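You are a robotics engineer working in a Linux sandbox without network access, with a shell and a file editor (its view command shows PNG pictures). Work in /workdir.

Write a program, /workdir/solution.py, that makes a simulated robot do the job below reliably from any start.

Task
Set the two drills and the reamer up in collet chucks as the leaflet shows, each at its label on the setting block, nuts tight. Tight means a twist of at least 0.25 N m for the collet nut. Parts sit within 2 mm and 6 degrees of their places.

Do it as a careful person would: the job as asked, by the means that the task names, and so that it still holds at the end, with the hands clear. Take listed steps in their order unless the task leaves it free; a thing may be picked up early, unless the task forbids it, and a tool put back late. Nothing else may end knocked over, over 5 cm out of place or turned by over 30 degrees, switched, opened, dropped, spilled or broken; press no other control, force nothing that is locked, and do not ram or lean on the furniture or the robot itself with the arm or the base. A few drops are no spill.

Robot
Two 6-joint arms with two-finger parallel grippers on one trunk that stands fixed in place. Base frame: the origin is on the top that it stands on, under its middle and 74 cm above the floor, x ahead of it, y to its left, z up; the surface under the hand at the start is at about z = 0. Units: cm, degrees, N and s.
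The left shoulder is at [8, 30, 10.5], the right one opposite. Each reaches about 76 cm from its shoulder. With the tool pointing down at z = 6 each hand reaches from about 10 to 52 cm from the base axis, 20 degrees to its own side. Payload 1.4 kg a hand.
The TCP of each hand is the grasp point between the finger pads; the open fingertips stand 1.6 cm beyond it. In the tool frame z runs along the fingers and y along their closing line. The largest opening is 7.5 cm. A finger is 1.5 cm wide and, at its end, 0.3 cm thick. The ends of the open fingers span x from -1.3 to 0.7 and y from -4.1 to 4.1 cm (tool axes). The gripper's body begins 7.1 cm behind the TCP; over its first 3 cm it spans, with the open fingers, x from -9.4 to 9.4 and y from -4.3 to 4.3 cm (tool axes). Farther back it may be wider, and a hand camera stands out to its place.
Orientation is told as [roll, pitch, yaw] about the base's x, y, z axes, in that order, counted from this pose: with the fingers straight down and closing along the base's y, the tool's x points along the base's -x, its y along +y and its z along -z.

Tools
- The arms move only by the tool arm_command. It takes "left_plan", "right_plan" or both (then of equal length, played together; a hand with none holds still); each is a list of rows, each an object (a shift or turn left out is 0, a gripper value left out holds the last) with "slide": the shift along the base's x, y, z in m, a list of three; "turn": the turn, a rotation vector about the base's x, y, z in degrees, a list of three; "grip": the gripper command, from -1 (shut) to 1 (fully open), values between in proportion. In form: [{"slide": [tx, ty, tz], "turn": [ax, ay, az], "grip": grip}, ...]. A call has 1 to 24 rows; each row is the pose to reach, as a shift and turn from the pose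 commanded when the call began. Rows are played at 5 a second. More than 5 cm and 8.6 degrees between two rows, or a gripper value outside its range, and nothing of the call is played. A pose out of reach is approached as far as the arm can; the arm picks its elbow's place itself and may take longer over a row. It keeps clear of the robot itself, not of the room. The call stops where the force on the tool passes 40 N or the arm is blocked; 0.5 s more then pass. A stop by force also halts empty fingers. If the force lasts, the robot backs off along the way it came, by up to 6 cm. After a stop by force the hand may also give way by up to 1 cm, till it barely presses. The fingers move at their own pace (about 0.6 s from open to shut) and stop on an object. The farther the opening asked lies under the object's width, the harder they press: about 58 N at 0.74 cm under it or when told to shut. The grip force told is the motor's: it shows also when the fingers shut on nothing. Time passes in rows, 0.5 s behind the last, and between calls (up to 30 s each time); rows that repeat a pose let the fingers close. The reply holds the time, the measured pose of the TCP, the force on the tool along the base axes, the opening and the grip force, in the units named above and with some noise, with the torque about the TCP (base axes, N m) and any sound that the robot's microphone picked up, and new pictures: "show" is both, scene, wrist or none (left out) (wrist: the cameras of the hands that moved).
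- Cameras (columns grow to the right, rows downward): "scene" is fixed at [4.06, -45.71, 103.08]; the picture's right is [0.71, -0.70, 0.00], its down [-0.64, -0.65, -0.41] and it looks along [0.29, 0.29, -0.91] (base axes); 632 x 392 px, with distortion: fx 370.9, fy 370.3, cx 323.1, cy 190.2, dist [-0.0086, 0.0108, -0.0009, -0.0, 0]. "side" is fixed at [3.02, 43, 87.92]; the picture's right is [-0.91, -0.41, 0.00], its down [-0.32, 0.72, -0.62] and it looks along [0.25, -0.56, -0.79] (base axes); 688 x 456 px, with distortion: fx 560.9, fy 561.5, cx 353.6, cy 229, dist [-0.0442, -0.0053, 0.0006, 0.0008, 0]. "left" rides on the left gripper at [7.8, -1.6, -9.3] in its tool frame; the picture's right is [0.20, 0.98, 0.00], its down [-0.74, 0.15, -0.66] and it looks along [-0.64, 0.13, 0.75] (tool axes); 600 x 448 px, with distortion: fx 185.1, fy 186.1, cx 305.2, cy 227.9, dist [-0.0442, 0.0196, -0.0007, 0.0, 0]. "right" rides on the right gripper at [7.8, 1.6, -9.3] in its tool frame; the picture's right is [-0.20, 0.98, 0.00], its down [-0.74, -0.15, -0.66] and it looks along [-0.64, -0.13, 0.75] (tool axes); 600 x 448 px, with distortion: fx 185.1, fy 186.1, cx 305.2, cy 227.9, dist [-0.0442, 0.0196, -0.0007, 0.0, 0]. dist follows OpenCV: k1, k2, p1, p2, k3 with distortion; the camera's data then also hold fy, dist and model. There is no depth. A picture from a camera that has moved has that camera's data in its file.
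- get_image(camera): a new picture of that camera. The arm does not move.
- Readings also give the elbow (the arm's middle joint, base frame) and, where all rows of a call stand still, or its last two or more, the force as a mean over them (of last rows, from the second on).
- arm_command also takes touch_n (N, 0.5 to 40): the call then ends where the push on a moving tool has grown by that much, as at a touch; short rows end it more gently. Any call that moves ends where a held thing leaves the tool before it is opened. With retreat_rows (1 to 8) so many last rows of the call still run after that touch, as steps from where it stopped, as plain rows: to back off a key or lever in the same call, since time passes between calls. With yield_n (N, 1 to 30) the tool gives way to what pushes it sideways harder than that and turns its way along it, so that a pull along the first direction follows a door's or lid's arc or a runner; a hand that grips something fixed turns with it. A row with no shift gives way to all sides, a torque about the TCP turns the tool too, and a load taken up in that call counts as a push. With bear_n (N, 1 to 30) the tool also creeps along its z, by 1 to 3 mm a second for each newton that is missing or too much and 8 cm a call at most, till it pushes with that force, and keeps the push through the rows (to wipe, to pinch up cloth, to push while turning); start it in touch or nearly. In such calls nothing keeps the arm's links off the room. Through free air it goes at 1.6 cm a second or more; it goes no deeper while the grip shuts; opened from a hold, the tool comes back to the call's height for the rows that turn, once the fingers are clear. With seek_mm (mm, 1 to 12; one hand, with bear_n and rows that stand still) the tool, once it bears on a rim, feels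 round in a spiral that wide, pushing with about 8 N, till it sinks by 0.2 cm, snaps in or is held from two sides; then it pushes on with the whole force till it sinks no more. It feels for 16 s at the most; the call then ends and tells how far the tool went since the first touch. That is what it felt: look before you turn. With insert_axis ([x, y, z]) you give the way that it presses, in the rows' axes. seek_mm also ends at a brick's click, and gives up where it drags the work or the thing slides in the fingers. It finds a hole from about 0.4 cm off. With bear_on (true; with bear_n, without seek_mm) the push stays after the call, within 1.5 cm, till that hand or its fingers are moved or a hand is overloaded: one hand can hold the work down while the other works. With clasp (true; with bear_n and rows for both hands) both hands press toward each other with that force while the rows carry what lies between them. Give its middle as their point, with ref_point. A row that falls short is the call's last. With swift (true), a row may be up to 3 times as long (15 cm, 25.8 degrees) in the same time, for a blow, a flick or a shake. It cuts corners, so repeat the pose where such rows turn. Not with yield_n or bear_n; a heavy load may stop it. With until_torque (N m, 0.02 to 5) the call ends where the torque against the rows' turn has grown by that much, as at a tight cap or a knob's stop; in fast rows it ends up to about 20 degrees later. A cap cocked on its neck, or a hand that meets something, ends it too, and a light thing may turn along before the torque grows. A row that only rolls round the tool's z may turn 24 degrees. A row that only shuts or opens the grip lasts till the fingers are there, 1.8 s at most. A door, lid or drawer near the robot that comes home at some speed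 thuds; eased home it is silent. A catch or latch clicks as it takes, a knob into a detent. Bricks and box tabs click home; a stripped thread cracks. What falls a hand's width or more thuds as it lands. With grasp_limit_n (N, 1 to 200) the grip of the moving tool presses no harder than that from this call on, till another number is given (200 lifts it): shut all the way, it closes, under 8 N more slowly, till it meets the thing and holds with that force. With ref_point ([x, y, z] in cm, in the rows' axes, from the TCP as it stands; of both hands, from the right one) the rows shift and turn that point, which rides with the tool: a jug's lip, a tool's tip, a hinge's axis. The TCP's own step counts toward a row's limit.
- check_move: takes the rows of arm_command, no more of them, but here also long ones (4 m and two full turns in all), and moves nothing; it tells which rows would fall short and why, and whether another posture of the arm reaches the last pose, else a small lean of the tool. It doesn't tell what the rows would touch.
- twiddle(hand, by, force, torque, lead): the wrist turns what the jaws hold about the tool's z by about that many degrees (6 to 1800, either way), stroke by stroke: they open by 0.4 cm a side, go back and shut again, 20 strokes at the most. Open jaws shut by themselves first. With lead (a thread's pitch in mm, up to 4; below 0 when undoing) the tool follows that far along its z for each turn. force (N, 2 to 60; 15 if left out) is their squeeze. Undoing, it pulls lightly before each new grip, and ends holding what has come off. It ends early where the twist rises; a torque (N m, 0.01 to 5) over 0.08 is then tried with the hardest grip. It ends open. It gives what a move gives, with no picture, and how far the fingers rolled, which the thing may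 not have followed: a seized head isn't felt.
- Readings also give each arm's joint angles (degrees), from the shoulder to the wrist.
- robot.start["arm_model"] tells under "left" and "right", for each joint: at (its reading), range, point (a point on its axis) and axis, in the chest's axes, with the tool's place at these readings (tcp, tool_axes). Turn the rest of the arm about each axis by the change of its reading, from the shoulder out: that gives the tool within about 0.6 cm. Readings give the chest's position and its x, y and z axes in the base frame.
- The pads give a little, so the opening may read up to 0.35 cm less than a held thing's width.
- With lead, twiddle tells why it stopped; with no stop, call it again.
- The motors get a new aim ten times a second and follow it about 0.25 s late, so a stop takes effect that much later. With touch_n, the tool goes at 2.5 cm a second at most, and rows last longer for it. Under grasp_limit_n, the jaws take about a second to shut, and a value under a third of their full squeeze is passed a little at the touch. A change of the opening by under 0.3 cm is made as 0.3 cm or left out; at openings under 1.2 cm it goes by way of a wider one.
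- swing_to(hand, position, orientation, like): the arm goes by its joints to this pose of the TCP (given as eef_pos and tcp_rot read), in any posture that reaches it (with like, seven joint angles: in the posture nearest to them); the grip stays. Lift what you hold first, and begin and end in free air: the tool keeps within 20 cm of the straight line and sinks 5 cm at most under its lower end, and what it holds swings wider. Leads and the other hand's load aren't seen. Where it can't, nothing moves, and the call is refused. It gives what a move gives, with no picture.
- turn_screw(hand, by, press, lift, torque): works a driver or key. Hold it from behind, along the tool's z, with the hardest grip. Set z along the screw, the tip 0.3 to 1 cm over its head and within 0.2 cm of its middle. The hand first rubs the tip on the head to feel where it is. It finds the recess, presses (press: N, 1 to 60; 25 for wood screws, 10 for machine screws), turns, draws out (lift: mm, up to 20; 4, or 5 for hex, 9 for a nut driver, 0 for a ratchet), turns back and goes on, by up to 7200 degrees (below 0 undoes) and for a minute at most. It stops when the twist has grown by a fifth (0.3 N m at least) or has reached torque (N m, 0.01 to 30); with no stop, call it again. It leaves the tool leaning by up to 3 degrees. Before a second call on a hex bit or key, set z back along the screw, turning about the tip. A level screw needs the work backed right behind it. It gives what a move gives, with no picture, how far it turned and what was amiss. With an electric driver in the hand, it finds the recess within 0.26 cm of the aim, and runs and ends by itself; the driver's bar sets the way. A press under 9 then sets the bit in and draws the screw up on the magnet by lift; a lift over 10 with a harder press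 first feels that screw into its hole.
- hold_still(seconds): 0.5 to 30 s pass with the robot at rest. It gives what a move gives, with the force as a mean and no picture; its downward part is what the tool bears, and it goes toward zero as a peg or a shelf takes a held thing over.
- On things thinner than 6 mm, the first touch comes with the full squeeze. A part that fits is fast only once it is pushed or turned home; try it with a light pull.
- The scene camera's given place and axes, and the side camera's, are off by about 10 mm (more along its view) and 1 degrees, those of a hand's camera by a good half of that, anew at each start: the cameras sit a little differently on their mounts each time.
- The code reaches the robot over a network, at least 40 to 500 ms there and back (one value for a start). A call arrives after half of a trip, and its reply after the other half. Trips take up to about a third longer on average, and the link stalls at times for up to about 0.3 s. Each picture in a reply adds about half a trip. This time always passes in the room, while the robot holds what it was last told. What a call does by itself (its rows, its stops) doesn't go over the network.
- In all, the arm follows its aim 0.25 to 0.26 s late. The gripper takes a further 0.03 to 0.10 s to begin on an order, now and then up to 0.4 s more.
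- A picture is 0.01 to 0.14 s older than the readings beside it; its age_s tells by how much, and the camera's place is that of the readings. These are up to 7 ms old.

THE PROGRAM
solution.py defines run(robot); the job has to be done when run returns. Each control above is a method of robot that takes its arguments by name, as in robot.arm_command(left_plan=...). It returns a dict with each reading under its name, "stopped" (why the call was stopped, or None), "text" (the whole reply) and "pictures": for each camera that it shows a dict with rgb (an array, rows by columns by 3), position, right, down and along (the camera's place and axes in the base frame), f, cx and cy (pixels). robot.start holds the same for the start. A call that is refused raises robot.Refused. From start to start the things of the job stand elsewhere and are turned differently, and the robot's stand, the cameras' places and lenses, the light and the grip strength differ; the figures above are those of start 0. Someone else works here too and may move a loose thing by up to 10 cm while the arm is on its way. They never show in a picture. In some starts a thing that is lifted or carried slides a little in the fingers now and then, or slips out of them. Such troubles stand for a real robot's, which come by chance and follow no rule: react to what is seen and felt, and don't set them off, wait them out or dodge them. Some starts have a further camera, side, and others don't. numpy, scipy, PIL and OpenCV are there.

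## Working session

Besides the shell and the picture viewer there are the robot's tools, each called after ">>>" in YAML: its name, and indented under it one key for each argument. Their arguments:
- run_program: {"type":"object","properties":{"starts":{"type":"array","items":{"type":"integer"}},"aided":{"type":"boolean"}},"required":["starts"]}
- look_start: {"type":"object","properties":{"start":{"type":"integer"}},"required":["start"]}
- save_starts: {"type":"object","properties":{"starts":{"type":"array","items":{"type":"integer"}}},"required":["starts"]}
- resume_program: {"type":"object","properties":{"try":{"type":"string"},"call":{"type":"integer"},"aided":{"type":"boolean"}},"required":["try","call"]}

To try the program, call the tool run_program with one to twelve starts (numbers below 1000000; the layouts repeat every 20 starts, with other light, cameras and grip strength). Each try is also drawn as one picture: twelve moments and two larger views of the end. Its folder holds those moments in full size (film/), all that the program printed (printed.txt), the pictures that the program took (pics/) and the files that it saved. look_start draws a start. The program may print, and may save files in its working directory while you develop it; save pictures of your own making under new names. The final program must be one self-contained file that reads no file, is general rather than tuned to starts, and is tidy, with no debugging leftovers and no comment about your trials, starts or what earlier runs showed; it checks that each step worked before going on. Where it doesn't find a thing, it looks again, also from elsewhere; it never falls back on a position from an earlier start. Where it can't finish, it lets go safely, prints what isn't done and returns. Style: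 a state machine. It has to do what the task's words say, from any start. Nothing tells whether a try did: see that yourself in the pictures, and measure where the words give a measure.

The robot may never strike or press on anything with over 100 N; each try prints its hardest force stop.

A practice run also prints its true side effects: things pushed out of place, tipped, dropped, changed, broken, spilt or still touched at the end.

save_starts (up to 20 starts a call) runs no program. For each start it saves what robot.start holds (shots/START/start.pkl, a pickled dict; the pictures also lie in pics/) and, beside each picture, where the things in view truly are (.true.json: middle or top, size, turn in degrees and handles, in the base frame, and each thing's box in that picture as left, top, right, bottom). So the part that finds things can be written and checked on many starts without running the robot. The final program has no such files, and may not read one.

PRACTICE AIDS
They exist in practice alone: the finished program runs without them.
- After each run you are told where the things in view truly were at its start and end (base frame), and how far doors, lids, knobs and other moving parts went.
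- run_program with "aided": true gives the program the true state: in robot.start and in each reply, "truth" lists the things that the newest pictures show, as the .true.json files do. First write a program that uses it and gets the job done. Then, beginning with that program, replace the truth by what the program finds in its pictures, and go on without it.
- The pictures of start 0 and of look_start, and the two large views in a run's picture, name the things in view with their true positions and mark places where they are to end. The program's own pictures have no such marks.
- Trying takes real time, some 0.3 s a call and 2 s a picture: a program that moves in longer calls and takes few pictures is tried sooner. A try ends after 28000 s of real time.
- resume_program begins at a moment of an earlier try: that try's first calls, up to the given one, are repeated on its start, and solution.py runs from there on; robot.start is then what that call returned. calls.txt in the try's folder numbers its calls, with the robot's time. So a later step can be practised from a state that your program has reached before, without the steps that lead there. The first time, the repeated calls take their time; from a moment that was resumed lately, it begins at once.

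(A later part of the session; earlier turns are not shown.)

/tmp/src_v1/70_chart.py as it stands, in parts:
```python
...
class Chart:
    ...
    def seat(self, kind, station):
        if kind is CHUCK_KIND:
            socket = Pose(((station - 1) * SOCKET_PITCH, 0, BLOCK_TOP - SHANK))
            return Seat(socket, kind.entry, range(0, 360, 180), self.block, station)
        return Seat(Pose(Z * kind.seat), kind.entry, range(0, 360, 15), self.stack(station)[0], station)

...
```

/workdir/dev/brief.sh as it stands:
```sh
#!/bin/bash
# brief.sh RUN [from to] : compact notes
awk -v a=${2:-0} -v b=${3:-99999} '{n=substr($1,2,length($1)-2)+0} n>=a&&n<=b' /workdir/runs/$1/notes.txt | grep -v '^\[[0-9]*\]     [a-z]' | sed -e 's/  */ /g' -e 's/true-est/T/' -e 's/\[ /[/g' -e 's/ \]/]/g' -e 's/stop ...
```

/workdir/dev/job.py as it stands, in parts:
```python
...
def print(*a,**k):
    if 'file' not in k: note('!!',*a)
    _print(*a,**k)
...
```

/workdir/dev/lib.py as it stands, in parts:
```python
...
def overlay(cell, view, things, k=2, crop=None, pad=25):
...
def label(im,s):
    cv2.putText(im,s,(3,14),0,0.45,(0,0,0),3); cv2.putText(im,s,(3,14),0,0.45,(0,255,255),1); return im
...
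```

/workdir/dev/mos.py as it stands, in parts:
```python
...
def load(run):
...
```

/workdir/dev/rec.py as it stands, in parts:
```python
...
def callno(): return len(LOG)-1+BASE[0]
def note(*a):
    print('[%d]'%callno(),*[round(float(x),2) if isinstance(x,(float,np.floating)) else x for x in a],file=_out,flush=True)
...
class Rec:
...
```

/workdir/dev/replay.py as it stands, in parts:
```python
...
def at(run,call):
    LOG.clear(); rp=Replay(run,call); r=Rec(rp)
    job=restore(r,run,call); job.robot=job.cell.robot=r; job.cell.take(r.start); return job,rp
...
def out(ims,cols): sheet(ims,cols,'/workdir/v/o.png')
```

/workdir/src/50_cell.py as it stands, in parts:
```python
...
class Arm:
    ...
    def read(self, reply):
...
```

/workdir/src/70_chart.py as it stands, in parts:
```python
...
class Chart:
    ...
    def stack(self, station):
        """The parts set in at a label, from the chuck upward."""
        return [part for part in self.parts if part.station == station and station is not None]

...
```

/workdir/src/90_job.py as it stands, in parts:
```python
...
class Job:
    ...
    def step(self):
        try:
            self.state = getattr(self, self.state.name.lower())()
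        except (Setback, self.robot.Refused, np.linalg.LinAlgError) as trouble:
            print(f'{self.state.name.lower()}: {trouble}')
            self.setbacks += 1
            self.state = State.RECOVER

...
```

>>> run_program:
  starts: [120,123,133,105,109,110,111,112]
  aided: true

```text
start 120: the program ran to its end; ended at 966 s after 305 calls; force stops 0; side effects: none; picture: runs/021_start120/film.png
truly, at the start (base frame, cm): collet chuck middle [46.1, 18.6, 5.1], turned -111.0 degrees; large collet middle [19.3, -49.2, 1.8], turned 59.0 degrees; spot drill middle [43.9, -54.8, 5.7], turned -80.0 degrees; collet chuck middle [52.5, 0.5, 2.4], turned 78.0 degrees; small collet middle [19.4, -56.2, 1.8], turned 115.0 degrees; twist drill middle [41.8, -42.6, 5.7], turned -80.0 degrees; collet chuck middle [37.5, -6.8, 2.4], turned 38.0 degrees; medium collet middle [13.9, -41.8, 1.8], turned -141.0 degrees; reamer middle [42.9, -48.7, 5.7], turned -80.0 degrees; collet nut middle [12.4, 9.1, 1.3], turned 178.0 degrees; collet nut middle [26.6, 11.8, 1.3], turned -85.0 degrees; collet nut middle [14.7, -4.7, 1.3], turned 28.0 degrees; chuck stand middle [43.3, 11.4, 2.3], turned -111.0 degrees; drill stand middle [39.9, -49.2, 1.7], turned -80.0 degrees; safety goggles middle [64.0, 35.0, 3.7], turned -70.0 degrees; notebook middle [61.0, -68.0, 0.7], turned -102.0 degrees
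truly, at the end (base frame, cm): collet chuck middle [31.0, -18.0, 5.3], turned -92.0 degrees; large collet middle [31.0, -9.5, 9.2], turned 155.0 degrees; spot drill middle [31.0, -9.5, 11.7], turned -15.0 degrees; collet chuck middle [31.0, -9.5, 5.3], turned 88.0 degrees; small collet middle [31.0, -18.0, 9.2], turned -148.0 degrees; twist drill middle [31.1, -18.0, 11.7], turned -43.0 degrees; collet chuck middle [31.0, -26.5, 5.3], turned 88.0 degrees; medium collet middle [31.0, -26.5, 9.2], turned -47.0 degrees; reamer middle [31.0, -26.5, 11.7], turned -60.0 degrees; collet nut middle [31.0, -26.5, 10.0], turned 89.0 degrees; collet nut middle [31.0, -9.5, 10.0], turned -123.0 degrees; collet nut middle [31.0, -18.0, 10.0], turned -45.0 degrees; drill stand middle [39.9, -49.2, 1.7], turned -80.0 degrees
approach: the small collet is not where it was

start 123: the program ran to its end; ended at 983 s after 292 calls; force stops 0; side effects: none; picture: runs/021_start123/film.png
truly, at the start (base frame, cm): collet chuck middle [32.3, 18.6, 4.5], turned 149.0 degrees; large collet middle [20.4, -56.0, 1.8], turned -40.0 degrees; spot drill middle [40.8, -64.2, 5.7], turned -106.0 degrees; collet chuck middle [25.0, 3.0, 2.1], turned -96.0 degrees; small collet middle [14.6, -60.1, 1.8], turned -23.0 degrees; twist drill middle [44.2, -52.3, 5.7], turned -106.0 degrees; collet chuck middle [46.6, -11.2, 4.5], turned 88.0 degrees; medium collet middle [26.7, -43.1, 1.8], turned 127.0 degrees; reamer middle [42.5, -58.3, 5.7], turned -106.0 degrees; collet nut middle [20.2, 8.9, 1.3], turned 92.0 degrees; collet nut middle [10.6, 0.2, 1.3], turned -1.0 degrees; collet nut middle [15.5, -13.7, 1.3], turned 109.0 degrees; drill stand middle [39.6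, -57.5, 1.7], turned -106.0 degrees; safety goggles middle [64.0, 25.0, 3.7], turned -70.0 degrees; chuck stand middle [37.9, 0.1, 2.3], turned -91.0 degrees; leaflet middle [61.6, -23.4, 13.3], turned -89.0 degrees
truly, at the end (base frame, cm): collet chuck middle [31.0, -19.5, 5.3], turned 88.0 degrees; large collet middle [31.0, -19.5, 9.2], turned 44.0 degrees; collet chuck middle [31.0, -36.5, 5.3], turned 88.0 degrees; small collet middle [31.0, -28.0, 9.2], turned 57.0 degrees; twist drill middle [31.0, -28.0, 11.7], turned -77.0 degrees; collet chuck middle [31.0, -28.0, 5.3], turned 88.0 degrees; medium collet middle [31.0, -36.5, 9.2], turned -163.0 degrees; reamer middle [31.0, -36.5, 11.7], turned -146.0 degrees; collet nut middle [31.0, -36.5, 10.0], turned -25.0 degrees; collet nut middle [31.0, -19.5, 10.0], turned -150.0 degrees; collet nut middle [31.0, -28.0, 10.0], turned 43.0 degrees; drill stand middle [39.6, -57.5, 1.7], turned -106.0 degrees
insert: the reamer does not go in
insert: the reamer does not go in
grasp: the hand does not get to the nut

start 133: the program ran to its end; ended at 872 s after 276 calls; force stops 0; side effects: none; picture: runs/021_start133/film.png
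truly, at the start (base frame, cm): collet chuck middle [53.8, 11.2, 2.1], turned 90.0 degrees; large collet middle [35.7, -44.9, 2.2], turned -112.0 degrees; spot drill middle [38.9, -53.0, 5.7], turned -112.0 degrees; collet chuck middle [35.6, 5.6, 5.0], turned -96.0 degrees; small collet middle [24.6, -50.4, 1.8], turned 42.0 degrees; twist drill middle [43.6, -41.5, 5.7], turned -112.0 degrees; collet chuck middle [39.5, -3.7, 5.1], turned -96.0 degrees; medium collet middle [19.4, -47.4, 1.8], turned -124.0 degrees; reamer middle [41.2, -47.2, 5.7], turned -112.0 degrees; collet nut middle [20.2, 24.1, 1.3], turned -101.0 degrees; collet nut middle [27.0, 22.1, 1.3], turned 32.0 degrees; collet nut middle [21.9, 10.4, 1.3], turned -166.0 degrees; drill stand middle [38.4, -46.1, 1.7], turned -112.0 degrees; safety goggles middle [64.0, 35.0, 3.7], turned -70.0 degrees; chuck stand middle [40.3, 4.0, 2.3], turned -96.0 degrees; notebook middle [61.0, -68.0, 0.7], turned -102.0 degrees
truly, at the end (base frame, cm): collet chuck middle [31.0, -9.5, 5.3], turned 88.0 degrees; large collet middle [31.0, -9.5, 9.2], turned -44.0 degrees; spot drill middle [31.0, -9.5, 11.7], turned -32.0 degrees; collet chuck middle [31.0, -18.0, 5.3], turned -92.0 degrees; small collet middle [31.0, -18.0, 9.2], turned 112.0 degrees; twist drill middle [31.0, -18.0, 11.7], turned -76.0 degrees; collet chuck middle [31.0, -26.5, 5.3], turned -92.0 degrees; medium collet middle [31.0, -26.5, 9.2], turned -57.0 degrees; reamer middle [31.0, -26.5, 11.7], turned -81.0 degrees; collet nut middle [31.0, -18.0, 10.0], turned -175.0 degrees; collet nut middle [31.0, -9.5, 10.0], turned -17.0 degrees; collet nut middle [31.0, -26.5, 10.0], turned 121.0 degrees; drill stand middle [38.4,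 -46.1, 1.7], turned -112.0 degrees

start 105: the program ran to its end; ended at 1188 s after 359 calls; force stops 0; side effects: none; picture: runs/021_start105/film.png
truly, at the start (base frame, cm): collet chuck middle [51.2, 11.3, 4.5], turned 167.0 degrees; large collet middle [30.0, -46.4, 2.2], turned -108.0 degrees; spot drill middle [33.9, -54.2, 5.7], turned -108.0 degrees; collet chuck middle [21.6, 4.9, 2.1], turned 85.0 degrees; small collet middle [13.0, -56.4, 1.8], turned 90.0 degrees; twist drill middle [37.6, -42.4, 5.7], turned -108.0 degrees; collet chuck middle [41.1, -16.7, 4.5], turned 34.0 degrees; medium collet middle [16.4, -33.0, 1.8], turned -31.0 degrees; reamer middle [35.7, -48.3, 5.7], turned -108.0 degrees; collet nut middle [17.0, 20.4, 1.3], turned 30.0 degrees; collet nut middle [15.8, 9.3, 1.3], turned 161.0 degrees; collet nut middle [15.2, -0.6, 1.3], turned 55.0 degrees; drill stand middle [32.9, -47.4, 1.7], turned -108.0 degrees; safety goggles middle [59.0, 30.0, 3.7], turned -70.0 degrees; chuck stand middle [33.8, 9.5, 2.3], turned -94.0 degrees; leaflet middle [58.6, -30.3, 13.3], turned -83.0 degrees
truly, at the end (base frame, cm): collet chuck middle [26.0, -23.0, 5.3], turned 88.0 degrees; large collet middle [26.0, -14.5, 9.2], turned -60.0 degrees; spot drill middle [26.0, -14.5, 11.7], turned -29.0 degrees; collet chuck middle [26.0, -14.5, 5.3], turned -92.0 degrees; twist drill middle [26.0, -23.0, 11.7], turned -75.0 degrees; collet chuck middle [26.0, -31.5, 5.3], turned 88.0 degrees; medium collet middle [26.0, -31.5, 9.2], turned -72.0 degrees; reamer middle [26.0, -31.5, 11.7], turned -84.0 degrees; collet nut middle [26.0, -23.0, 10.0], turned -45.0 degrees; collet nut middle [26.0, -31.5, 10.0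], turned 57.0 degrees; collet nut middle [26.0, -14.5, 10.0], turned 178.0 degrees; drill stand middle [32.9, -47.4, 1.7], turned -108.0 degrees
carry: the chuck has slipped out of the fingers
carry: the nut has slipped out of the fingers
carry: the nut has slipped out of the fingers

start 109: the program ran to its end; ended at 841 s after 259 calls; force stops 0; side effects: none; picture: runs/021_start109/film.png
truly, at the start (base frame, cm): collet chuck middle [26.3, 29.8, 4.5], turned 116.0 degrees; large collet middle [21.2, -53.6, 1.8], turned 9.0 degrees; spot drill middle [35.5, -56.9, 5.7], turned -92.0 degrees; collet chuck middle [25.5, 14.4, 4.5], turned 173.0 degrees; small collet middle [22.3, -47.6, 1.8], turned 102.0 degrees; twist drill middle [36.0, -44.5, 5.7], turned -92.0 degrees; collet chuck middle [39.7, -4.6, 5.1], turned -75.0 degrees; medium collet middle [26.4, -41.9, 1.8], turned -93.0 degrees; reamer middle [35.7, -50.7, 5.7], turned -92.0 degrees; collet nut middle [16.8, 18.3, 1.3], turned -14.0 degrees; collet nut middle [20.9, -5.6, 1.3], turned 4.0 degrees; collet nut middle [27.1, -3.1, 1.3], turned 3.0 degrees; drill stand middle [32.7, -50.6, 1.7], turned -92.0 degrees; safety goggles middle [59.0, 30.0, 3.7], turned -70.0 degrees; chuck stand middle [37.7, 2.9, 2.3], turned -75.0 degrees; leaflet middle [60.9, -28.5, 13.3], turned -90.0 degrees
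truly, at the end (base frame, cm): collet chuck middle [26.0, -14.5, 5.3], turned 88.0 degrees; large collet middle [26.0, -14.5, 9.2], turned 103.0 degrees; spot drill middle [26.0, -14.5, 11.7], turned -15.0 degrees; collet chuck middle [26.0, -31.5, 5.3], turned 88.0 degrees; small collet middle [26.0, -23.0, 9.2], turned 148.0 degrees; twist drill middle [26.0, -23.0, 11.7], turned -47.0 degrees; collet chuck middle [26.0, -23.0, 5.3], turned -92.0 degrees; medium collet middle [26.0, -31.5, 9.2], turned -83.0 degrees; reamer middle [26.0, -31.5, 11.7], turned -71.0 degrees; collet nut middle [26.0, -31.5, 10.0], turned -132.0 degrees; collet nut middle [26.0, -14.5, 10.0], turned -24.0 degrees; collet nut middle [26.0, -23.0, 10.0], turned -58.0 degrees; drill stand middle [32.8, -50.6, 1.7], turned -92.0 degrees

start 110: the program ran to its end; ended at 1213 s after 320 calls; force stops 0; side effects: none; picture: runs/021_start110/film.png
truly, at the start (base frame, cm): collet chuck middle [47.8, 14.6, 4.5], turned -59.0 degrees; large collet middle [30.9, -43.8, 1.8], turned 23.0 degrees; spot drill middle [38.6, -52.4, 5.7], turned -104.0 degrees; collet chuck middle [39.0, 12.0, 5.1], turned -90.0 degrees; small collet middle [25.6, -47.6, 1.8], turned 14.0 degrees; twist drill middle [41.8, -40.4, 5.7], turned -104.0 degrees; collet chuck middle [41.2, -5.6, 4.5], turned 50.0 degrees; medium collet middle [23.3, -40.3, 1.8], turned 94.0 degrees; reamer middle [40.2, -46.4, 5.7], turned -104.0 degrees; collet nut middle [14.7, 23.7, 1.3], turned 142.0 degrees; collet nut middle [23.6, 3.6, 1.3], turned 82.0 degrees; collet nut middle [21.2, -3.9, 1.3], turned 50.0 degrees; drill stand middle [37.3, -45.6, 1.7], turned -104.0 degrees; chuck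 stand middle [39.0, 12.0, 2.3], turned -90.0 degrees; safety goggles middle [64.0, 35.0, 3.7], turned -70.0 degrees; leaflet middle [61.8, -20.0, 13.3], turned -94.0 degrees
truly, at the end (base frame, cm): collet chuck middle [31.0, -18.0, 5.3], turned -92.0 degrees; large collet middle [31.0, -9.5, 9.2], turned 79.0 degrees; spot drill middle [31.0, -9.5, 11.7], turned -38.0 degrees; collet chuck middle [31.0, -9.5, 5.3], turned -92.0 degrees; small collet middle [31.0, -18.0, 9.2], turned 88.0 degrees; twist drill middle [31.0, -18.0, 11.7], turned -64.0 degrees; collet chuck middle [31.0, -26.5, 5.3], turned 88.0 degrees; medium collet middle [31.0, -26.5, 9.2], turned 135.0 degrees; reamer middle [31.0, -26.5, 11.7], turned -60.0 degrees; collet nut middle [31.0, -9.5, 10.0], turned 8.0 degrees; collet nut middle [31.0, -26.5, 10.0], turned 9.0 degrees; collet nut middle [31.0, -18.0, 10.0], turned 23.0 degrees; drill stand middle [37.3, -45.6, 1.7], turned -104.0 degrees
carry: the chuck has slipped out of the fingers
grasp: the hand does not get to the nut

start 111: the program ran to its end; ended at 1086 s after 343 calls; force stops 0; side effects: none; picture: runs/021_start111/film.png
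truly, at the start (base frame, cm): collet chuck middle [42.5, 20.5, 5.1], turned -86.0 degrees; large collet middle [20.2, -52.2, 1.8], turned -2.0 degrees; spot drill middle [42.2, -47.9, 5.7], turned -75.0 degrees; collet chuck middle [26.0, 5.5, 4.5], turned 25.0 degrees; small collet middle [21.3, -56.6, 1.8], turned -89.0 degrees; twist drill middle [38.9, -36.0, 5.7], turned -75.0 degrees; collet chuck middle [41.8, -11.4, 4.5], turned 145.0 degrees; medium collet middle [18.0, -41.4, 1.8], turned 116.0 degrees; reamer middle [40.5, -41.9, 5.7], turned -75.0 degrees; collet nut middle [29.9, 14.4, 1.3], turned 66.0 degrees; collet nut middle [12.6, 2.1, 1.3], turned 8.0 degrees; collet nut middle [21.3, -12.0, 1.3], turned 91.0 degrees; drill stand middle [37.7, -42.7, 1.7], turned -75.0 degrees; chuck stand middle [43.1, 12.8, 2.3], turned -86.0 degrees; safety goggles middle [64.0, 35.0, 3.7], turned -70.0 degrees; leaflet middle [63.2, -17.5, 13.3], turned -84.0 degrees
truly, at the end (base frame, cm): collet chuck middle [31.0, -9.5, 5.3], turned -92.0 degrees; large collet middle [31.0, -9.5, 9.2], turned 97.0 degrees; spot drill middle [31.0, -9.5, 11.7], turned -6.0 degrees; collet chuck middle [31.0, -26.5, 5.3], turned -92.0 degrees; small collet middle [31.0, -18.0, 9.2], turned -24.0 degrees; twist drill middle [31.0, -18.0, 11.7], turned -37.0 degrees; collet chuck middle [31.0, -18.0, 5.3], turned 88.0 degrees; medium collet middle [31.0, -26.5, 9.2], turned -160.0 degrees; reamer middle [41.7, -27.5, 0.5], turned -81.0 degrees; collet nut middle [31.0, -18.0, 10.0], turned 0.0 degrees; collet nut middle [31.0, -26.5, 10.0], turned -95.0 degrees; collet nut middle [31.0, -9.5, 10.0], turned 107.0 degrees; drill stand middle [37.7, -42.7, 1.7], turned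 -75.0 degrees
approach: the small collet is not where it was
release: the reamer does not sit in its place
release: the reamer does not sit in its place

start 112: the program ran to its end; ended at 1405 s after 391 calls; force stops 0; side effects: none; picture: runs/021_start112/film.png
truly, at the start (base frame, cm): collet chuck middle [44.0, 26.5, 4.5], turned -89.0 degrees; large collet middle [25.1, -51.2, 1.8], turned 70.0 degrees; spot drill middle [45.0, -44.2, 5.7], turned -52.0 degrees; collet chuck middle [54.5, 12.0, 4.5], turned 126.0 degrees; small collet middle [30.5, -58.5, 1.8], turned -47.0 degrees; twist drill middle [37.4, -34.4, 5.7], turned -52.0 degrees; collet chuck middle [44.2, -11.0, 4.5], turned -173.0 degrees; medium collet middle [19.3, -42.2, 1.8], turned -51.0 degrees; reamer middle [41.2, -39.3, 5.7], turned -52.0 degrees; collet nut middle [23.2, 24.0, 1.3], turned 21.0 degrees; collet nut middle [18.8, 12.6, 1.3], turned -149.0 degrees; collet nut middle [20.7, -3.7, 1.3], turned 114.0 degrees; drill stand middle [38.8, -41.1, 1.7], turned -52.0 degrees; chuck stand middle [39.0, 12.0, 2.3], turned -90.0 degrees; leaflet middle [62.3, -25.7, 13.3], turned -95.0 degrees; safety goggles middle [64.0, 35.0, 3.7], turned -70.0 degrees
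truly, at the end (base frame, cm): collet chuck middle [31.0, -9.5, 5.3], turned -92.0 degrees; large collet middle [31.0, -9.5, 9.2], turned 138.0 degrees; spot drill middle [31.0, -9.5, 11.7], turned 1.0 degrees; collet chuck middle [31.0, -18.0, 5.3], turned 88.0 degrees; small collet middle [31.0, -17.9, 9.2], turned -13.0 degrees; twist drill middle [31.0, -17.9, 11.7], turned -28.0 degrees; collet chuck middle [31.0, -26.5, 5.3], turned 88.0 degrees; medium collet middle [31.0, -26.5, 9.2], turned 25.0 degrees; reamer middle [31.0, -26.5, 11.7], turned -86.0 degrees; collet nut middle [31.0, -9.5, 10.0], turned -51.0 degrees; collet nut middle [31.0, -26.5, 10.0], turned 138.0 degrees; collet nut middle [31.0, -18.0, 10.0], turned 55.0 degrees; drill stand middle [38.8, -41.1, 1.7], turned -52.0 degrees
grasp: the large collet is not where it was
release: the reamer does not sit in its place
```

```bash
cd /workdir; grep -n 'reamer' runs/021_start111/notes.txt | head -3 | cut -c1-100; grep 'plan.*reamer' runs/021_start111/notes.txt | cut -c1-150;  W=170 dev/brief.sh 021_start111 | awk '/plan.*reamer/{f=1} f' | head -150
```

```text
11:[9]     reamer [ 39.58 -42.02   5.56] yaw 0.0 tilt 0.0 true-est [0.92 0.12 0.14] yaw -75.0 tilt 0
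134:[67]     reamer [ 39.59 -42.31   5.53] yaw 0.4 tilt 0.1 true-est [0.91 0.41 0.17] yaw -75.0 tilt
159:[73]     reamer [ 39.6  -42.3    5.53] yaw 0.4 tilt 0.1 true-est [0.9  0.4  0.17] yaw -75.0 tilt
[95]    plan right reamer [ 39.63 -42.3    5.53] yaw 0.4 tilt 0.1 true-est [0.87 0.4  0.17] yaw -75.0 tilt 0 -> 2 pitch 15 tilt 15
[129]    plan right reamer [47.31 -9.11  0.51] yaw 61.4 tilt 89.5 true-est [ 0.59  0.51 -0.01] yaw -119.0 tilt 90 -> 2 pitch 75 tilt 14
[157]    plan right reamer [ 51.53 -19.04   0.52] yaw 14.7 tilt 91.8 true-est [ 0.77  0.54 -0.02] yaw -165.0 tilt 90 -> None pitch -90 tilt 2
[171]    plan right reamer [ 18.11 -49.94   0.51] yaw 90.3 tilt 89.1 true-est [ 0.89  0.34 -0.01] yaw -89.0 tilt 90 -> 2 pitch 53 tilt 36
[95] plan right reamer [39.63 -42.3 5.53] yaw 0.4 tilt 0.1 T [0.87 0.4 0.17] yaw -75.0 tilt 0 -> 2 pitch 15 tilt 15
[95] == APPROACH t=273
[96] track reamer [39.75 -42.28 5.53] yaw 0.4 tilt 1.5 T [0.75 0.38 0.17] yaw -75.0 tilt 0 sup 0.63 len 116 off 1.1
[96] resemblance reamer 0.14
[96] == GRASP t=278
[97] track reamer [39.77 -42.3 5.53] yaw 0.4 tilt 1.5 T [0.73 0.4 0.17] yaw -75.0 tilt 0 sup 0.57 len 139 off 1.1
[97] resemblance reamer 0.08
[98] play p [39.84 -42.26 7.18] w 2.95 F [-0.3 -0.04 0.6] T [0.01 0.03 -0.02]
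[99] grip p [39.8 -42.24 7.13] w 0.88 F [0.36 -0.34 0.85] T [0. 0.03 -0.02]
[100] track reamer [39.65 -42.3 9.32] yaw 0.4 tilt 0.9 T [0.85 0.4 0.08] yaw -75.0 tilt 1 sup 0.62 len 103 off 2.1
[100] == CARRY t=285
[101] track reamer [30.12 -26.83 17.65] yaw 4.4 tilt 0.3 T [0.78 0.33 0.05] yaw -71.0 tilt 0 NOFIT
[101] track reamer [30.13 -26.83 17.64] yaw 4.4 tilt 0.4 T [0.77 0.33 0.06] yaw -71.0 tilt 0 sup 0.49 len 99 off 0.6
[101] == INSERT t=289
[102] track reamer [30.13 -26.83 16.98] yaw 4.0 tilt 0.1 T [0.77 0.33 0.12] yaw -71.0 tilt 0 sup 0.54 len 99 off 0.6
[103] track reamer [30.02 -26.82 16.73] yaw 4.0 tilt 3.2 T [1.08 0.32 -0.13] yaw -71.0 tilt 1 sup 0.63 len 112 off 2.5
[104] track reamer [30.1 -26.85 16.1] yaw 4.2 tilt 0.5 T [1.1 0.35 0.2] yaw -71.0 tilt 4 sup 0.59 len 119 off 0.9
[105] track reamer [30.26 -26.79 16.41] yaw 4.3 tilt 0.3 T [1.04 0.29 0.19] yaw -71.0 tilt 5 NOFIT
[105] track reamer [30.29 -26.78 16.39] yaw 4.3 tilt 0.2 T [1.01 0.28 0.21] yaw -71.0 tilt 5 sup 0.49 len 116 off 0.7
[105] load [0.08 4.79 0.36] F [-1.08 -0.48 -1.64] w 0.86
[106] stopped: row 5 (right hand): the force on the tool changed by as much as was asked; the 
[106] play p [30.36 -26.8 17.66] w 0.86 F [-1.7 -0.2 0.2] T [-0.01 0.03 0.]
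[106] load [0.11 4.27 0.13] False F [-1.7 -0.2 0.2] w 0.86
[107] stopped: row 3 (right hand): the force on the tool changed by as much as was asked; the 
[107] play p [30.34 -26.78 17.64] w 0.86 F [-0.8 0.1 2.] T [0.03 0.05 -0.03]
[107] load [0.1 4.26 0.08] False F [-0.8 0.1 2.] w 0.86
[107] !rim reamer [30.08 -26.85 16.03] yaw 4.0 tilt 1.0 T [1.02 0.25 0.07] yaw -71.0 tilt 5
[108] play p [30.32 -26.63 17.61] w 0.88 F [-1.25 -0.12 6.76] T [-0.01 0.04 0.]
[108] load [0.08 4.4 1.15] False F [-1.25 -0.12 6.76] w 0.88
[108] !seek 4 False
[109] track reamer [30.26 -26.62 16.72] yaw 5.0 tilt 0.5 T [1.04 0.32 0.08] yaw -70.0 tilt 4 NOFIT
[109] track reamer [30.26 -26.62 16.72] yaw 5.0 tilt 0.5 T [1.04 0.32 0.08] yaw -70.0 tilt 4 NOFIT
[109] track reamer [30.24 -26.61 16.72] yaw 5.0 tilt 1.2 T [1.06 0.31 0.08] yaw -70.0 tilt 4 sup 0.45 len 114 off 0.9
[110] track reamer [30.13 -26.73 16.53] yaw 4.6 tilt 0.5 T [0.97 0.33 0.07] yaw -71.0 tilt 5 sup 0.50 len 119 off 0.4
[111] track reamer [30. -26.89 16.19] yaw 4.5 tilt 1.0 T [1.1 0.29 0.31] yaw -71.0 tilt 6 sup 0.55 len 115 off 1.4
[112] track reamer [30.07 -26.87 16.39] yaw 4.8 tilt 2.1 T [1.23 0.27 0.31] yaw -71.0 tilt 7 sup 0.62 len 126 off 1.5
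[112] load [0.33 4.78 2.55] F [0.83 -0.17 0.08] w 0.88
[113] stopped: row 6 (right hand): the force on the tool changed by as much as was asked; the 
[113] play p [30.51 -26.7 17.65] w 0.88 F [0.2 -0.5 -0.2] T [-0.01 -0.02 0.01]
[113] load [0.05 4.14 0.3] False F [0.2 -0.5 -0.2] w 0.88
[114] stopped: row 3 (right hand): the force on the tool changed by as much as was asked; the 
[114] play p [30.49 -26.77 17.66] w 0.88 F [-0.8 0.2 0.8] T [0. 0.02 -0.03]
[114] load [0.06 4.14 0.53] False F [-0.8 0.2 0.8] w 0.88
[114] !rim reamer [30.45 -26.8 16.15] yaw 4.9 tilt 0.9 T [0.95 0.3 -0.05] yaw -71.0 tilt 11
[115] track reamer [30.07 -26.83 16.79] yaw 4.8 tilt 1.6 T [0.93 0.33 0.01] yaw -71.0 tilt 10 sup 0.52 len 122 off 0.9
[116] track reamer [30.19 -26.83 16.57] yaw 4.8 tilt 0.4 T [0.91 0.33 -0.07] yaw -71.0 tilt 12 sup 0.53 len 122 off 0.7
[116] load [0.03 4.96 0.48] F [0.66 0.42 0.11] w 0.88
[117] stopped: row 4 (right hand): the force on the tool changed by as much as was asked; the 
[117] play p [30.13 -26.78 17.63] w 0.88 F [-0.6 0.4 -0.3] T [-0.01 0.01 0.]
[117] load [0.04 4.51 0.5] False F [-0.6 0.4 -0.3] w 0.88
[118] stopped: row 3 (right hand): the force on the tool changed by as much as was asked; the 
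[118] play p [30.16 -26.72 17.6] w 0.88 F [0. 0.4 0.8] T [-0.01 0.01 0.]
[118] load [0.11 4.51 0.51] False F [0. 0.4 0.8] w 0.88
[118] !rim reamer [30.36 -26.86 16.11] yaw 4.7 tilt 2.0 T [0.74 0.26 -0.01] yaw -71.0 tilt 13
[119] stopped: row 2 (right hand): it sank and bears again, or is held from two sides; the com
[119] play p [31.75 -26.01 12.23] w 0.88 F [0.56 0.03 3.81] T [0.03 0.02 0.01]
[119] load [2.44 -0.86 5.1] True F [0.56 0.03 3.81] w 0.88
[119] !seek 5.5 True
[119] == RELEASE t=345
[120] grip p [31.69 -25.94 12.19] w 2.99 F [-0.32 -0.43 -0.04] T [0.03 0. 0.06]
[121] track reamer [30.19 -26.83 11.6] yaw -90.2 tilt 0.4 T [17.71 18.23 -11.1] yaw -119.0 tilt 90 NOFIT
[121] !! release: the reamer does not sit in its place
[121] == RECOVER t=349
[125] hints [array([47. , -9.8, 1.]), array([41.6, -6.8, 1.]), array([53.6, -61.4, 1.]), array([52.4, -12.8, 1.]), array([28.4, -63.8, 1.])]
[125] == SEARCH t=357
[125] == INSPECT t=357
[126] peer [46.68 -8.68 0.5] from [35.15 -11.67 19.59]
[129] peer [46.68 -8.68 0.5] from [35.93 6.94 16.43]
[129] examine [46.68 -8.68 0.5] 2 0.31 reamer [47.58 -8.68 0.5] tilt 90
[129] accept reamer [47.31 -9.11 0.51] yaw 61.4 tilt 89.5 T [0.59 0.51 -0.01] yaw -119.0 tilt 90 2.08
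[129] == SEARCH t=376
[129] == CHOOSE t=376
[129] plan right reamer [47.31 -9.11 0.51] yaw 61.4 tilt 89.5 T [0.59 0.51 -0.01] yaw -119.0 tilt 90 -> 2 pitch 75 tilt 14
[129] == APPROACH t=376
[133] track reamer [47.06 -8.91 0.55] yaw 60.2 tilt 90.1 T [0.84 0.31 -0.05] yaw -119.0 tilt 90 sup 0.55 len 245 off 1.2
[133] resemblance reamer 0.3
[133] == GRASP t=395
[134] track reamer [47.06 -8.94 0.58] yaw 60.4 tilt 89.5 T [0.84 0.34 -0.08] yaw -119.0 tilt 90 sup 0.63 len 269 off 1.5
[134] resemblance reamer 0.24
[135] play p [45.37 -8.01 1.9] w 3.02 F [0.1 0.03 0.37] T [-0.01 0. -0.01]
[136] grip p [45.47 -7.95 1.8] w 0.86 F [-0.82 -0.08 0.46] T [-0.02 -0.01 -0.04]
[137] track reamer [47.08 -8.98 2.95] yaw 60.8 tilt 89.2 T [0.82 0.38 -0.05] yaw -120.0 tilt 90 sup 0.71 len 172 off 1.0
[137] == CARRY t=403
[139] track reamer [30.2 -26.83 17.6] yaw -95.4 tilt 0.2 T [0.8 0.23 -0.1] yaw 19.0 tilt 1 sup 0.79 len 171 off 1.0
[139] == INSERT t=410
[141] load [0.02 4.83 0.18] F [-0.03 0.43 0.25] w 0.86
[142] play p [29.48 -26.28 14.77] w 0.86 F [2.9 0.2 2.2] T [0.01 -0.16 0.01]
[142] load [1.27 1.41 4.32] False F [2.9 0.2 2.2] w 0.86
[143] play p [29.29 -26.25 13.87] w 0.88 F [4.3 1.6 3.4] T [0.06 -0.22 0.02]
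[143] load [0.86 0.34 2.44] True F [4.3 1.6 3.4] w 0.88
[143] == RELEASE t=420
[144] grip p [28.56 -26.91 12.15] w 2.99 F [0.74 0.47 0.82] T [0.03 0.01 0.]
[145] track reamer [30.22 -26.8 11.62] yaw -90.6 tilt 0.4 T [22.08 8.3 -11.12] yaw -165.0 tilt 90 NOFIT
[145] !! release: the reamer does not sit in its place
[145] == RECOVER t=424
[148] grip p [25.14 -26.74 12.8] w 4.18 F [-0.2 0.05 -0.15] T [-0.01 0.01 0.02]
[151] hints [array([50.6, -16.4, 1.]), array([51.8, -22.4, 1.]), array([15.8, -12.8, 1.]), array([59., -62., 1.]), array([30.2, -41. , 1.])]
[151] == SEARCH t=432
[151] == INSPECT t=432
[152] peer [51.25 -17.74 0.5] from [13.24 -24.5 9.69]
[153] peer [51.25 -17.74 0.5] from [40.66 -12.56 19.61]
[153] examine [51.25 -17.74 0.5] 2 -0.05 reamer [50.95 -18.94 0.5] tilt 90
[154] peer [50.95 -18.94 0.5] from [41.66 -32.32 15.83]
[157] peer [50.95 -18.94 0.5] from [44.76 7.14 15.06]
[157] examine [50.95 -18.94 0.5] 4 0.07 reamer [50.65 -18.94 0.5] tilt 90
[157] accept reamer [51.53 -19.04 0.52] yaw 14.7 tilt 91.8 T [0.77 0.54 -0.02] yaw -165.0 tilt 90 2.59
[157] == SEARCH t=458
[157] == CHOOSE t=458
[157] plan right reamer [51.53 -19.04 0.52] yaw 14.7 tilt 91.8 T [0.77 0.54 -0.02] yaw -165.0 tilt 90 -> None pitch -90 tilt 2
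[157] == APPROACH t=458
[160] track reamer [51.46 -19. 0.62] yaw 14.5 tilt 88.0 T [0.84 0.5 -0.12] yaw -165.0 tilt 90 sup 0.73 len 187 off 0.6
[160] resemblance reamer 0.2
[160] == GRASP t=479
[161] track reamer [51.46 -18.96 0.68] yaw 14.6 tilt 88.6 T [0.84 0.46 -0.18] yaw -165.0 tilt 90 sup 0.78 len 204 off 1.0
[161] resemblance reamer 0.07
[162] stopped: row 6 (right hand): the force on the tool changed by as much as was asked; the 
[162] play p [50.94 -17.33 2.8] w 3.01 F [0.2 0. -0.7] T [-0.01 0. 0.02]
[163] stopped: row 3 (right hand): the force on the tool changed by as much as was asked; the 
[163] play p [50.76 -17.32 2.52] w 3.01 F [-1.8 -0.8 -0.6] T [-0.04 0. -0.01]
[164] play p [50.78 -17.37 2.12] w 2.99 F [-0.5 -0.13 1.29] T [-0.02 0.07 -0.03]
[165] grip p [50.92 -17.38 2.07] w 0.86 F [0.61 -0.11 1.28] T [-0.03 0.03 0.02]
[166] track reamer [51.62 -18.72 3.22] yaw 14.2 tilt 89.1 T [0.88 0.32 -0.42] yaw -165.0 tilt 90 sup 0.74 len 76 off 1.3
[166] == CARRY t=489
[168] track reamer [18.09 -50.04 2.45] yaw 90.1 tilt 90.2 T [1.01 0.34 -0.35] yaw -91.0 tilt 91 sup 0.64 len 88 off 1.5
[168] == INSERT t=497
[169] stopped: row 7 (right hand): the force on the tool changed by as much as was asked; the 
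[169] play p [16.47 -49.94 2.19] w 0.86 F [0. -0.8 -0.6] T [0.01 0.06 0.01]
[169] == RELEASE t=499
[170] grip p [16.47 -49.97 2.16] w 2.95 F [-0.17 0.3 0.17] T [0.01 0.01 -0.01]
[171] track reamer [18.11 -49.94 0.51] yaw 90.3 tilt 89.1 T [0.89 0.34 -0.01] yaw -89.0 tilt 90 sup 0.73 len 198 off 0.6
[171] resemblance reamer 0.23
[171] == CHOOSE t=502
[171] plan right reamer [18.11 -49.94 0.51] yaw 90.3 tilt 89.1 T [0.89 0.34 -0.01] yaw -89.0 tilt 90 -> 2 pitch 53 tilt 36
[171] == APPROACH t=502
[173] track reamer [17.87 -49.92 0.55] yaw 90.7 tilt 90.7 T [1.13 0.32 -0.05] yaw -89.0 tilt 90 sup 0.53 len 225 off 1.1
[173] resemblance reamer 0.3
[173] == GRASP t=512
[174] track reamer [17.87 -49.94 0.56] yaw 90.6 tilt 90.5 T [1.13 0.34 -0.06] yaw -89.0 tilt 90 sup 0.55 len 252 off 0.5
[174] resemblance reamer 0.29
[175] stopped: row 7 (right hand): the force on the tool changed by as much as was asked; the 
[175] play p [15.25 -49.86 1.84] w 2.95 F [-7.76 -0.56 7.8] T [0. -0.03 -0.01]
[176] grip p [15.24 -49.87 1.85] w 0.9 F [0.21 0.25 0.12] T [0. -0.02 -0.03]
[177] track reamer [17.93 -49.85 2.94] yaw 91.0 tilt 90.4 T [1.07 0.35 -0.04] yaw -89.0 tilt 90 sup 0.66 len 163 off 1.2
[177] == CARRY t=520
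[179] track reamer [29.82 -26.88 17.5] yaw -85.3 tilt 1.1 T [0.98 0.28 -0.1] yaw 150.0 tilt 1 sup 0.71 len 182 off 2.5
[179] == INSERT t=529
[181] load [0.02 4.95 0.16] F [0.32 -0.11 0.48] w 0.88
[182] play p [30.2 -26.61 15.31] w 0.88 F [3.4 1.3 1.] T [0. -0.19 0.02]
[182] load [1.86 1.14 4.33] False F [3.4 1.3 1.] w 0.88
[183] play p [29.84 -26.61 14.74] w 0.88 F [6.3 1.2 2.1] T [0.05 -0.3 0.01]
```

View /workdir/runs/021_start123/film.png

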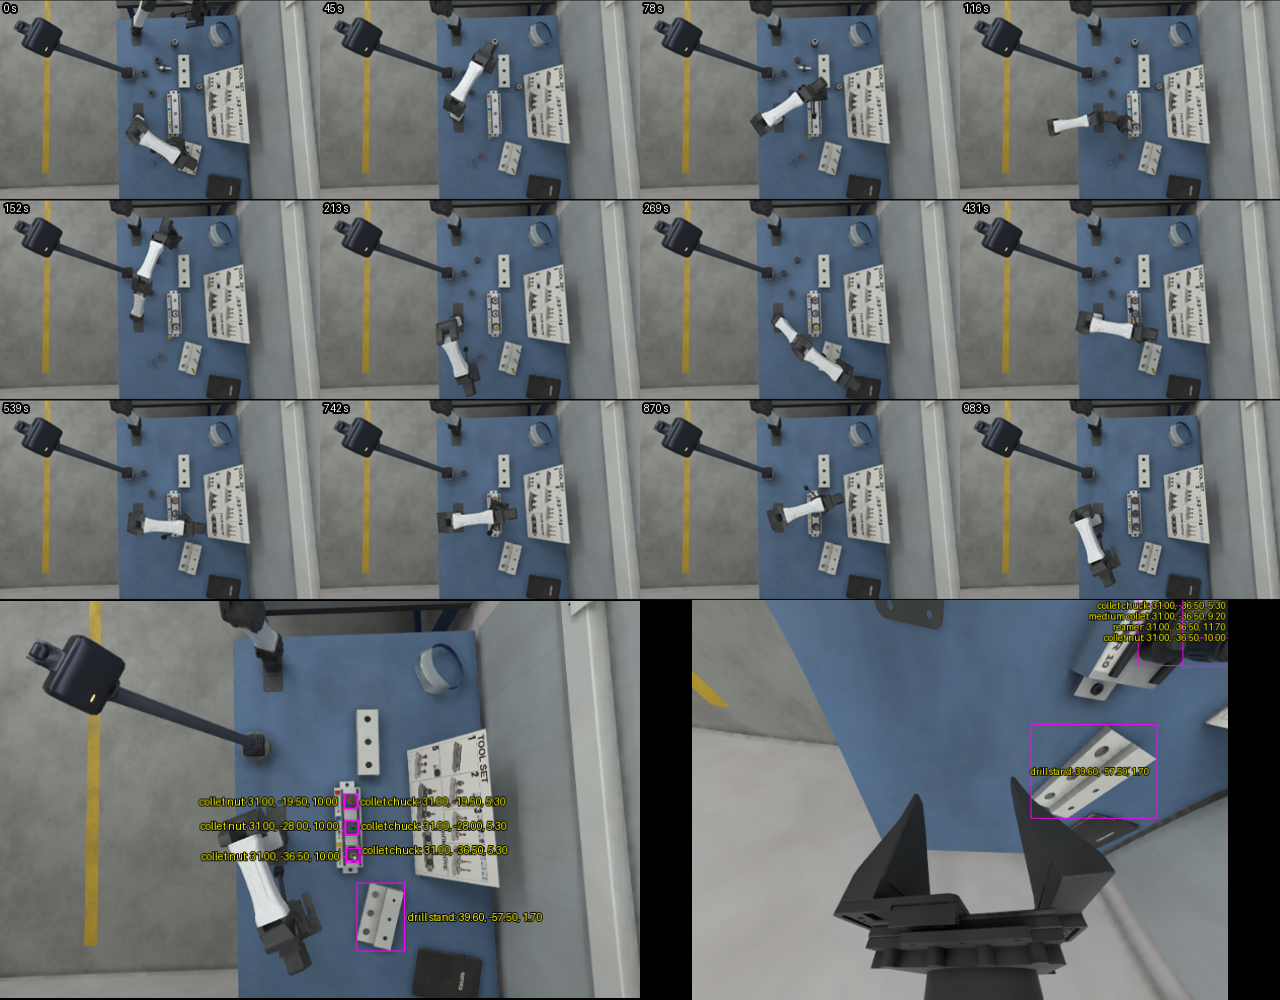

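```bash
cd /workdir && cat > /tmp/t.py <<'EOF'
import pickle,sys,numpy as np
run,name,a,b=sys.argv[1:5]
L=pickle.load(open('/workdir/runs/%s/log.pkl'%run,'rb'))
for i,(n,k,o) in enumerate(L):
    if int(a)<=i<=int(b):
        for t in o.get('truth',[]):
            if t['name'] in name.split(','): print(i,t['name'],t['centre'],t['yaw'],t['tilt'])
EOF
cp /tmp/t.py dev/tr.py; python3 dev/tr.py 021_start123 'spot drill' 0 999 | tail -2; python3 dev/tr.py 021_start111 'reamer,medium collet' 139 145;  python3 dev/tr.py 021_start111 'reamer,medium collet' 179 190; python3 dev/mos.py 021_start111 4 2 102r:200,90,400,290 104r:200,90,400,290 106r:200,90,400,290 119r:200,90,400,290 141r:200,90,400,290 142r:200,90,400,290 143r:200,90,400,290 145r:200,90,400,290 181r:200,90,400,290 182r:200,90,400,290 183r:200,90,400,290 185r:200,90,400,290
```

```text
291 spot drill [31.0, -19.5, 11.7] -41.0 0
292 spot drill [31.0, -19.5, 11.7] -41.0 0
139 medium collet [30.9, -26.5, 9.2] -158.0 0
139 reamer [31.0, -26.6, 17.5] 19.0 1
140 medium collet [30.9, -26.5, 9.2] -158.0 0
140 reamer [31.1, -26.6, 16.9] 19.0 1
141 medium collet [30.9, -26.5, 9.2] -158.0 0
141 reamer [31.1, -26.6, 16.3] 19.0 1
142 medium collet [30.9, -26.5, 9.2] -158.0 0
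142 reamer [32.2, -26.1, 12.9] 24.0 14
143 medium collet [30.9, -26.5, 9.2] -158.0 0
143 reamer [32.2, -26.2, 12.0] 27.0 19
144 medium collet [30.9, -26.5, 9.2] -158.0 0
144 reamer [49.0, -19.5, 0.5] -163.0 90
145 medium collet [30.9, -26.5, 9.2] -157.0 0
145 reamer [52.3, -18.5, 0.5] -165.0 90
179 medium collet [30.9, -26.5, 9.2] -157.0 0
179 reamer [30.8, -26.6, 17.4] 150.0 1
180 medium collet [30.9, -26.5, 9.2] -157.0 0
180 reamer [31.2, -26.6, 16.7] 150.0 2
181 medium collet [30.9, -26.5, 9.2] -157.0 0
181 reamer [31.2, -26.6, 16.5] 150.0 2
182 medium collet [30.9, -26.5, 9.2] -157.0 0
182 reamer [32.7, -26.2, 12.7] 150.0 6
183 medium collet [30.8, -26.5, 9.2] -157.0 1
183 reamer [32.5, -26.2, 12.2] 151.0 9
184 medium collet [30.8, -26.5, 9.2] -157.0 1
184 reamer [32.4, -26.3, 11.9] 152.0 15
185 medium collet [30.9, -26.5, 9.2] -158.0 0
185 reamer [41.7, -27.4, 0.5] -81.0 90
186 medium collet [30.9, -26.5, 9.2] -158.0 0
186 reamer [41.7, -27.5, 0.5] -81.0 90
187 medium collet [30.9, -26.5, 9.2] -158.0 0
187 reamer [41.7, -27.5, 0.5] -81.0 90
188 medium collet [30.9, -26.5, 9.2] -158.0 0
188 reamer [41.7, -27.5, 0.5] -81.0 90
189 medium collet [30.9, -26.5, 9.2] -158.0 0
189 reamer [41.7, -27.5, 0.5] -81.0 90
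190 medium collet [30.9, -26.5, 9.2] -158.0 0
190 reamer [41.7, -27.5, 0.5] -81.0 90Traceback (most recent call last):
  File "/workdir/dev/mos.py", line 27, in <module>
    p=[v for (j,c),v in P.items() if j==i and (cam is None or c==cam)][0]
      ~~~~~~~~~~~~~~~~~~~~~~~~~~~~~~~~~~~~~~~~~~~~~~~~~~~~~~~~~~~~~~~~^^^
IndexError: list index out of range
```

View /workdir/v/o.png

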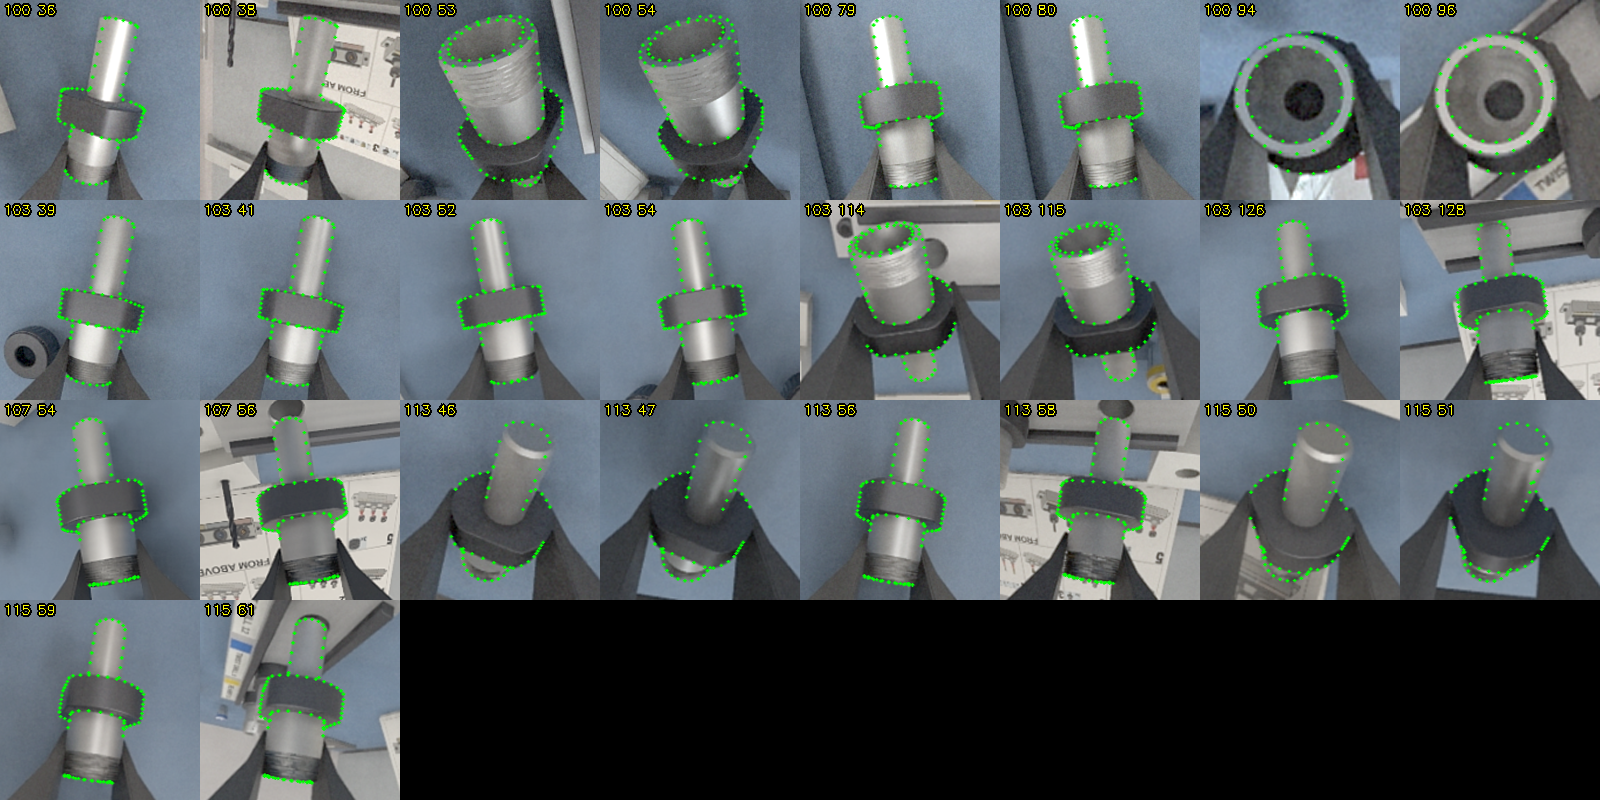

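```bash
cd /workdir && cat > dev/strip.py <<'EOF'
# strip.py RUN:call:steps ... : replay and overlay the final belief on each wrist picture
exec(open('/workdir/dev/replay.py').read())
exec(open('/workdir/dev/job.py').read())
if not os.environ.get('V'): _out=open('/dev/null','w')
IMS=[]; JOB=[None]; K=int(os.environ.get('K',300))
def snap():
    job=JOB[0]
    if not job or not job.move: return
    m=job.move; v=job.cell.views.get(m.arm.name)
    if v is None or getattr(v,'_done',0): return
    v._done=1; im=v.image; v.image=(np.clip(im,0,400)/255)**0.7*210
    things=[m.part]+job.chart.stack(m.seat.station)
    try: IMS.append(label(overlay(job.cell,v,things if not os.environ.get('RAW') else things,k=K,crop=m.part,pad=int(os.environ.get('PAD',25))),'%s %d'%(JOB[1][-3:],callno())))
    except Exception as e: print(e)
    v.image=im
_g=Rec.__getattr__
def _gg(s,name):
    f=_g(s,name)
    def c(**k):
        snap(); return f(**k)
    return c
Rec.__getattr__=_gg
for a in sys.argv[1:]:
    r,c,n=a.split(':'); JOB[:]=[None]; job,rp=at(r,int(c)); JOB[:]=[job,r]; BASE[0]=int(c)
    try:
        for i in range(int(n)): note('==',job.state.name); job.step()
    except Stop as e: print('stop',e)
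    snap()
out(IMS[:int(os.environ.get('N',24))],int(os.environ.get('C',5)))
EOF
python3 dev/strip.py 021_start111:100:2 021_start111:137:3 | tail -3
```

```text
release: the reamer does not sit in its place
```

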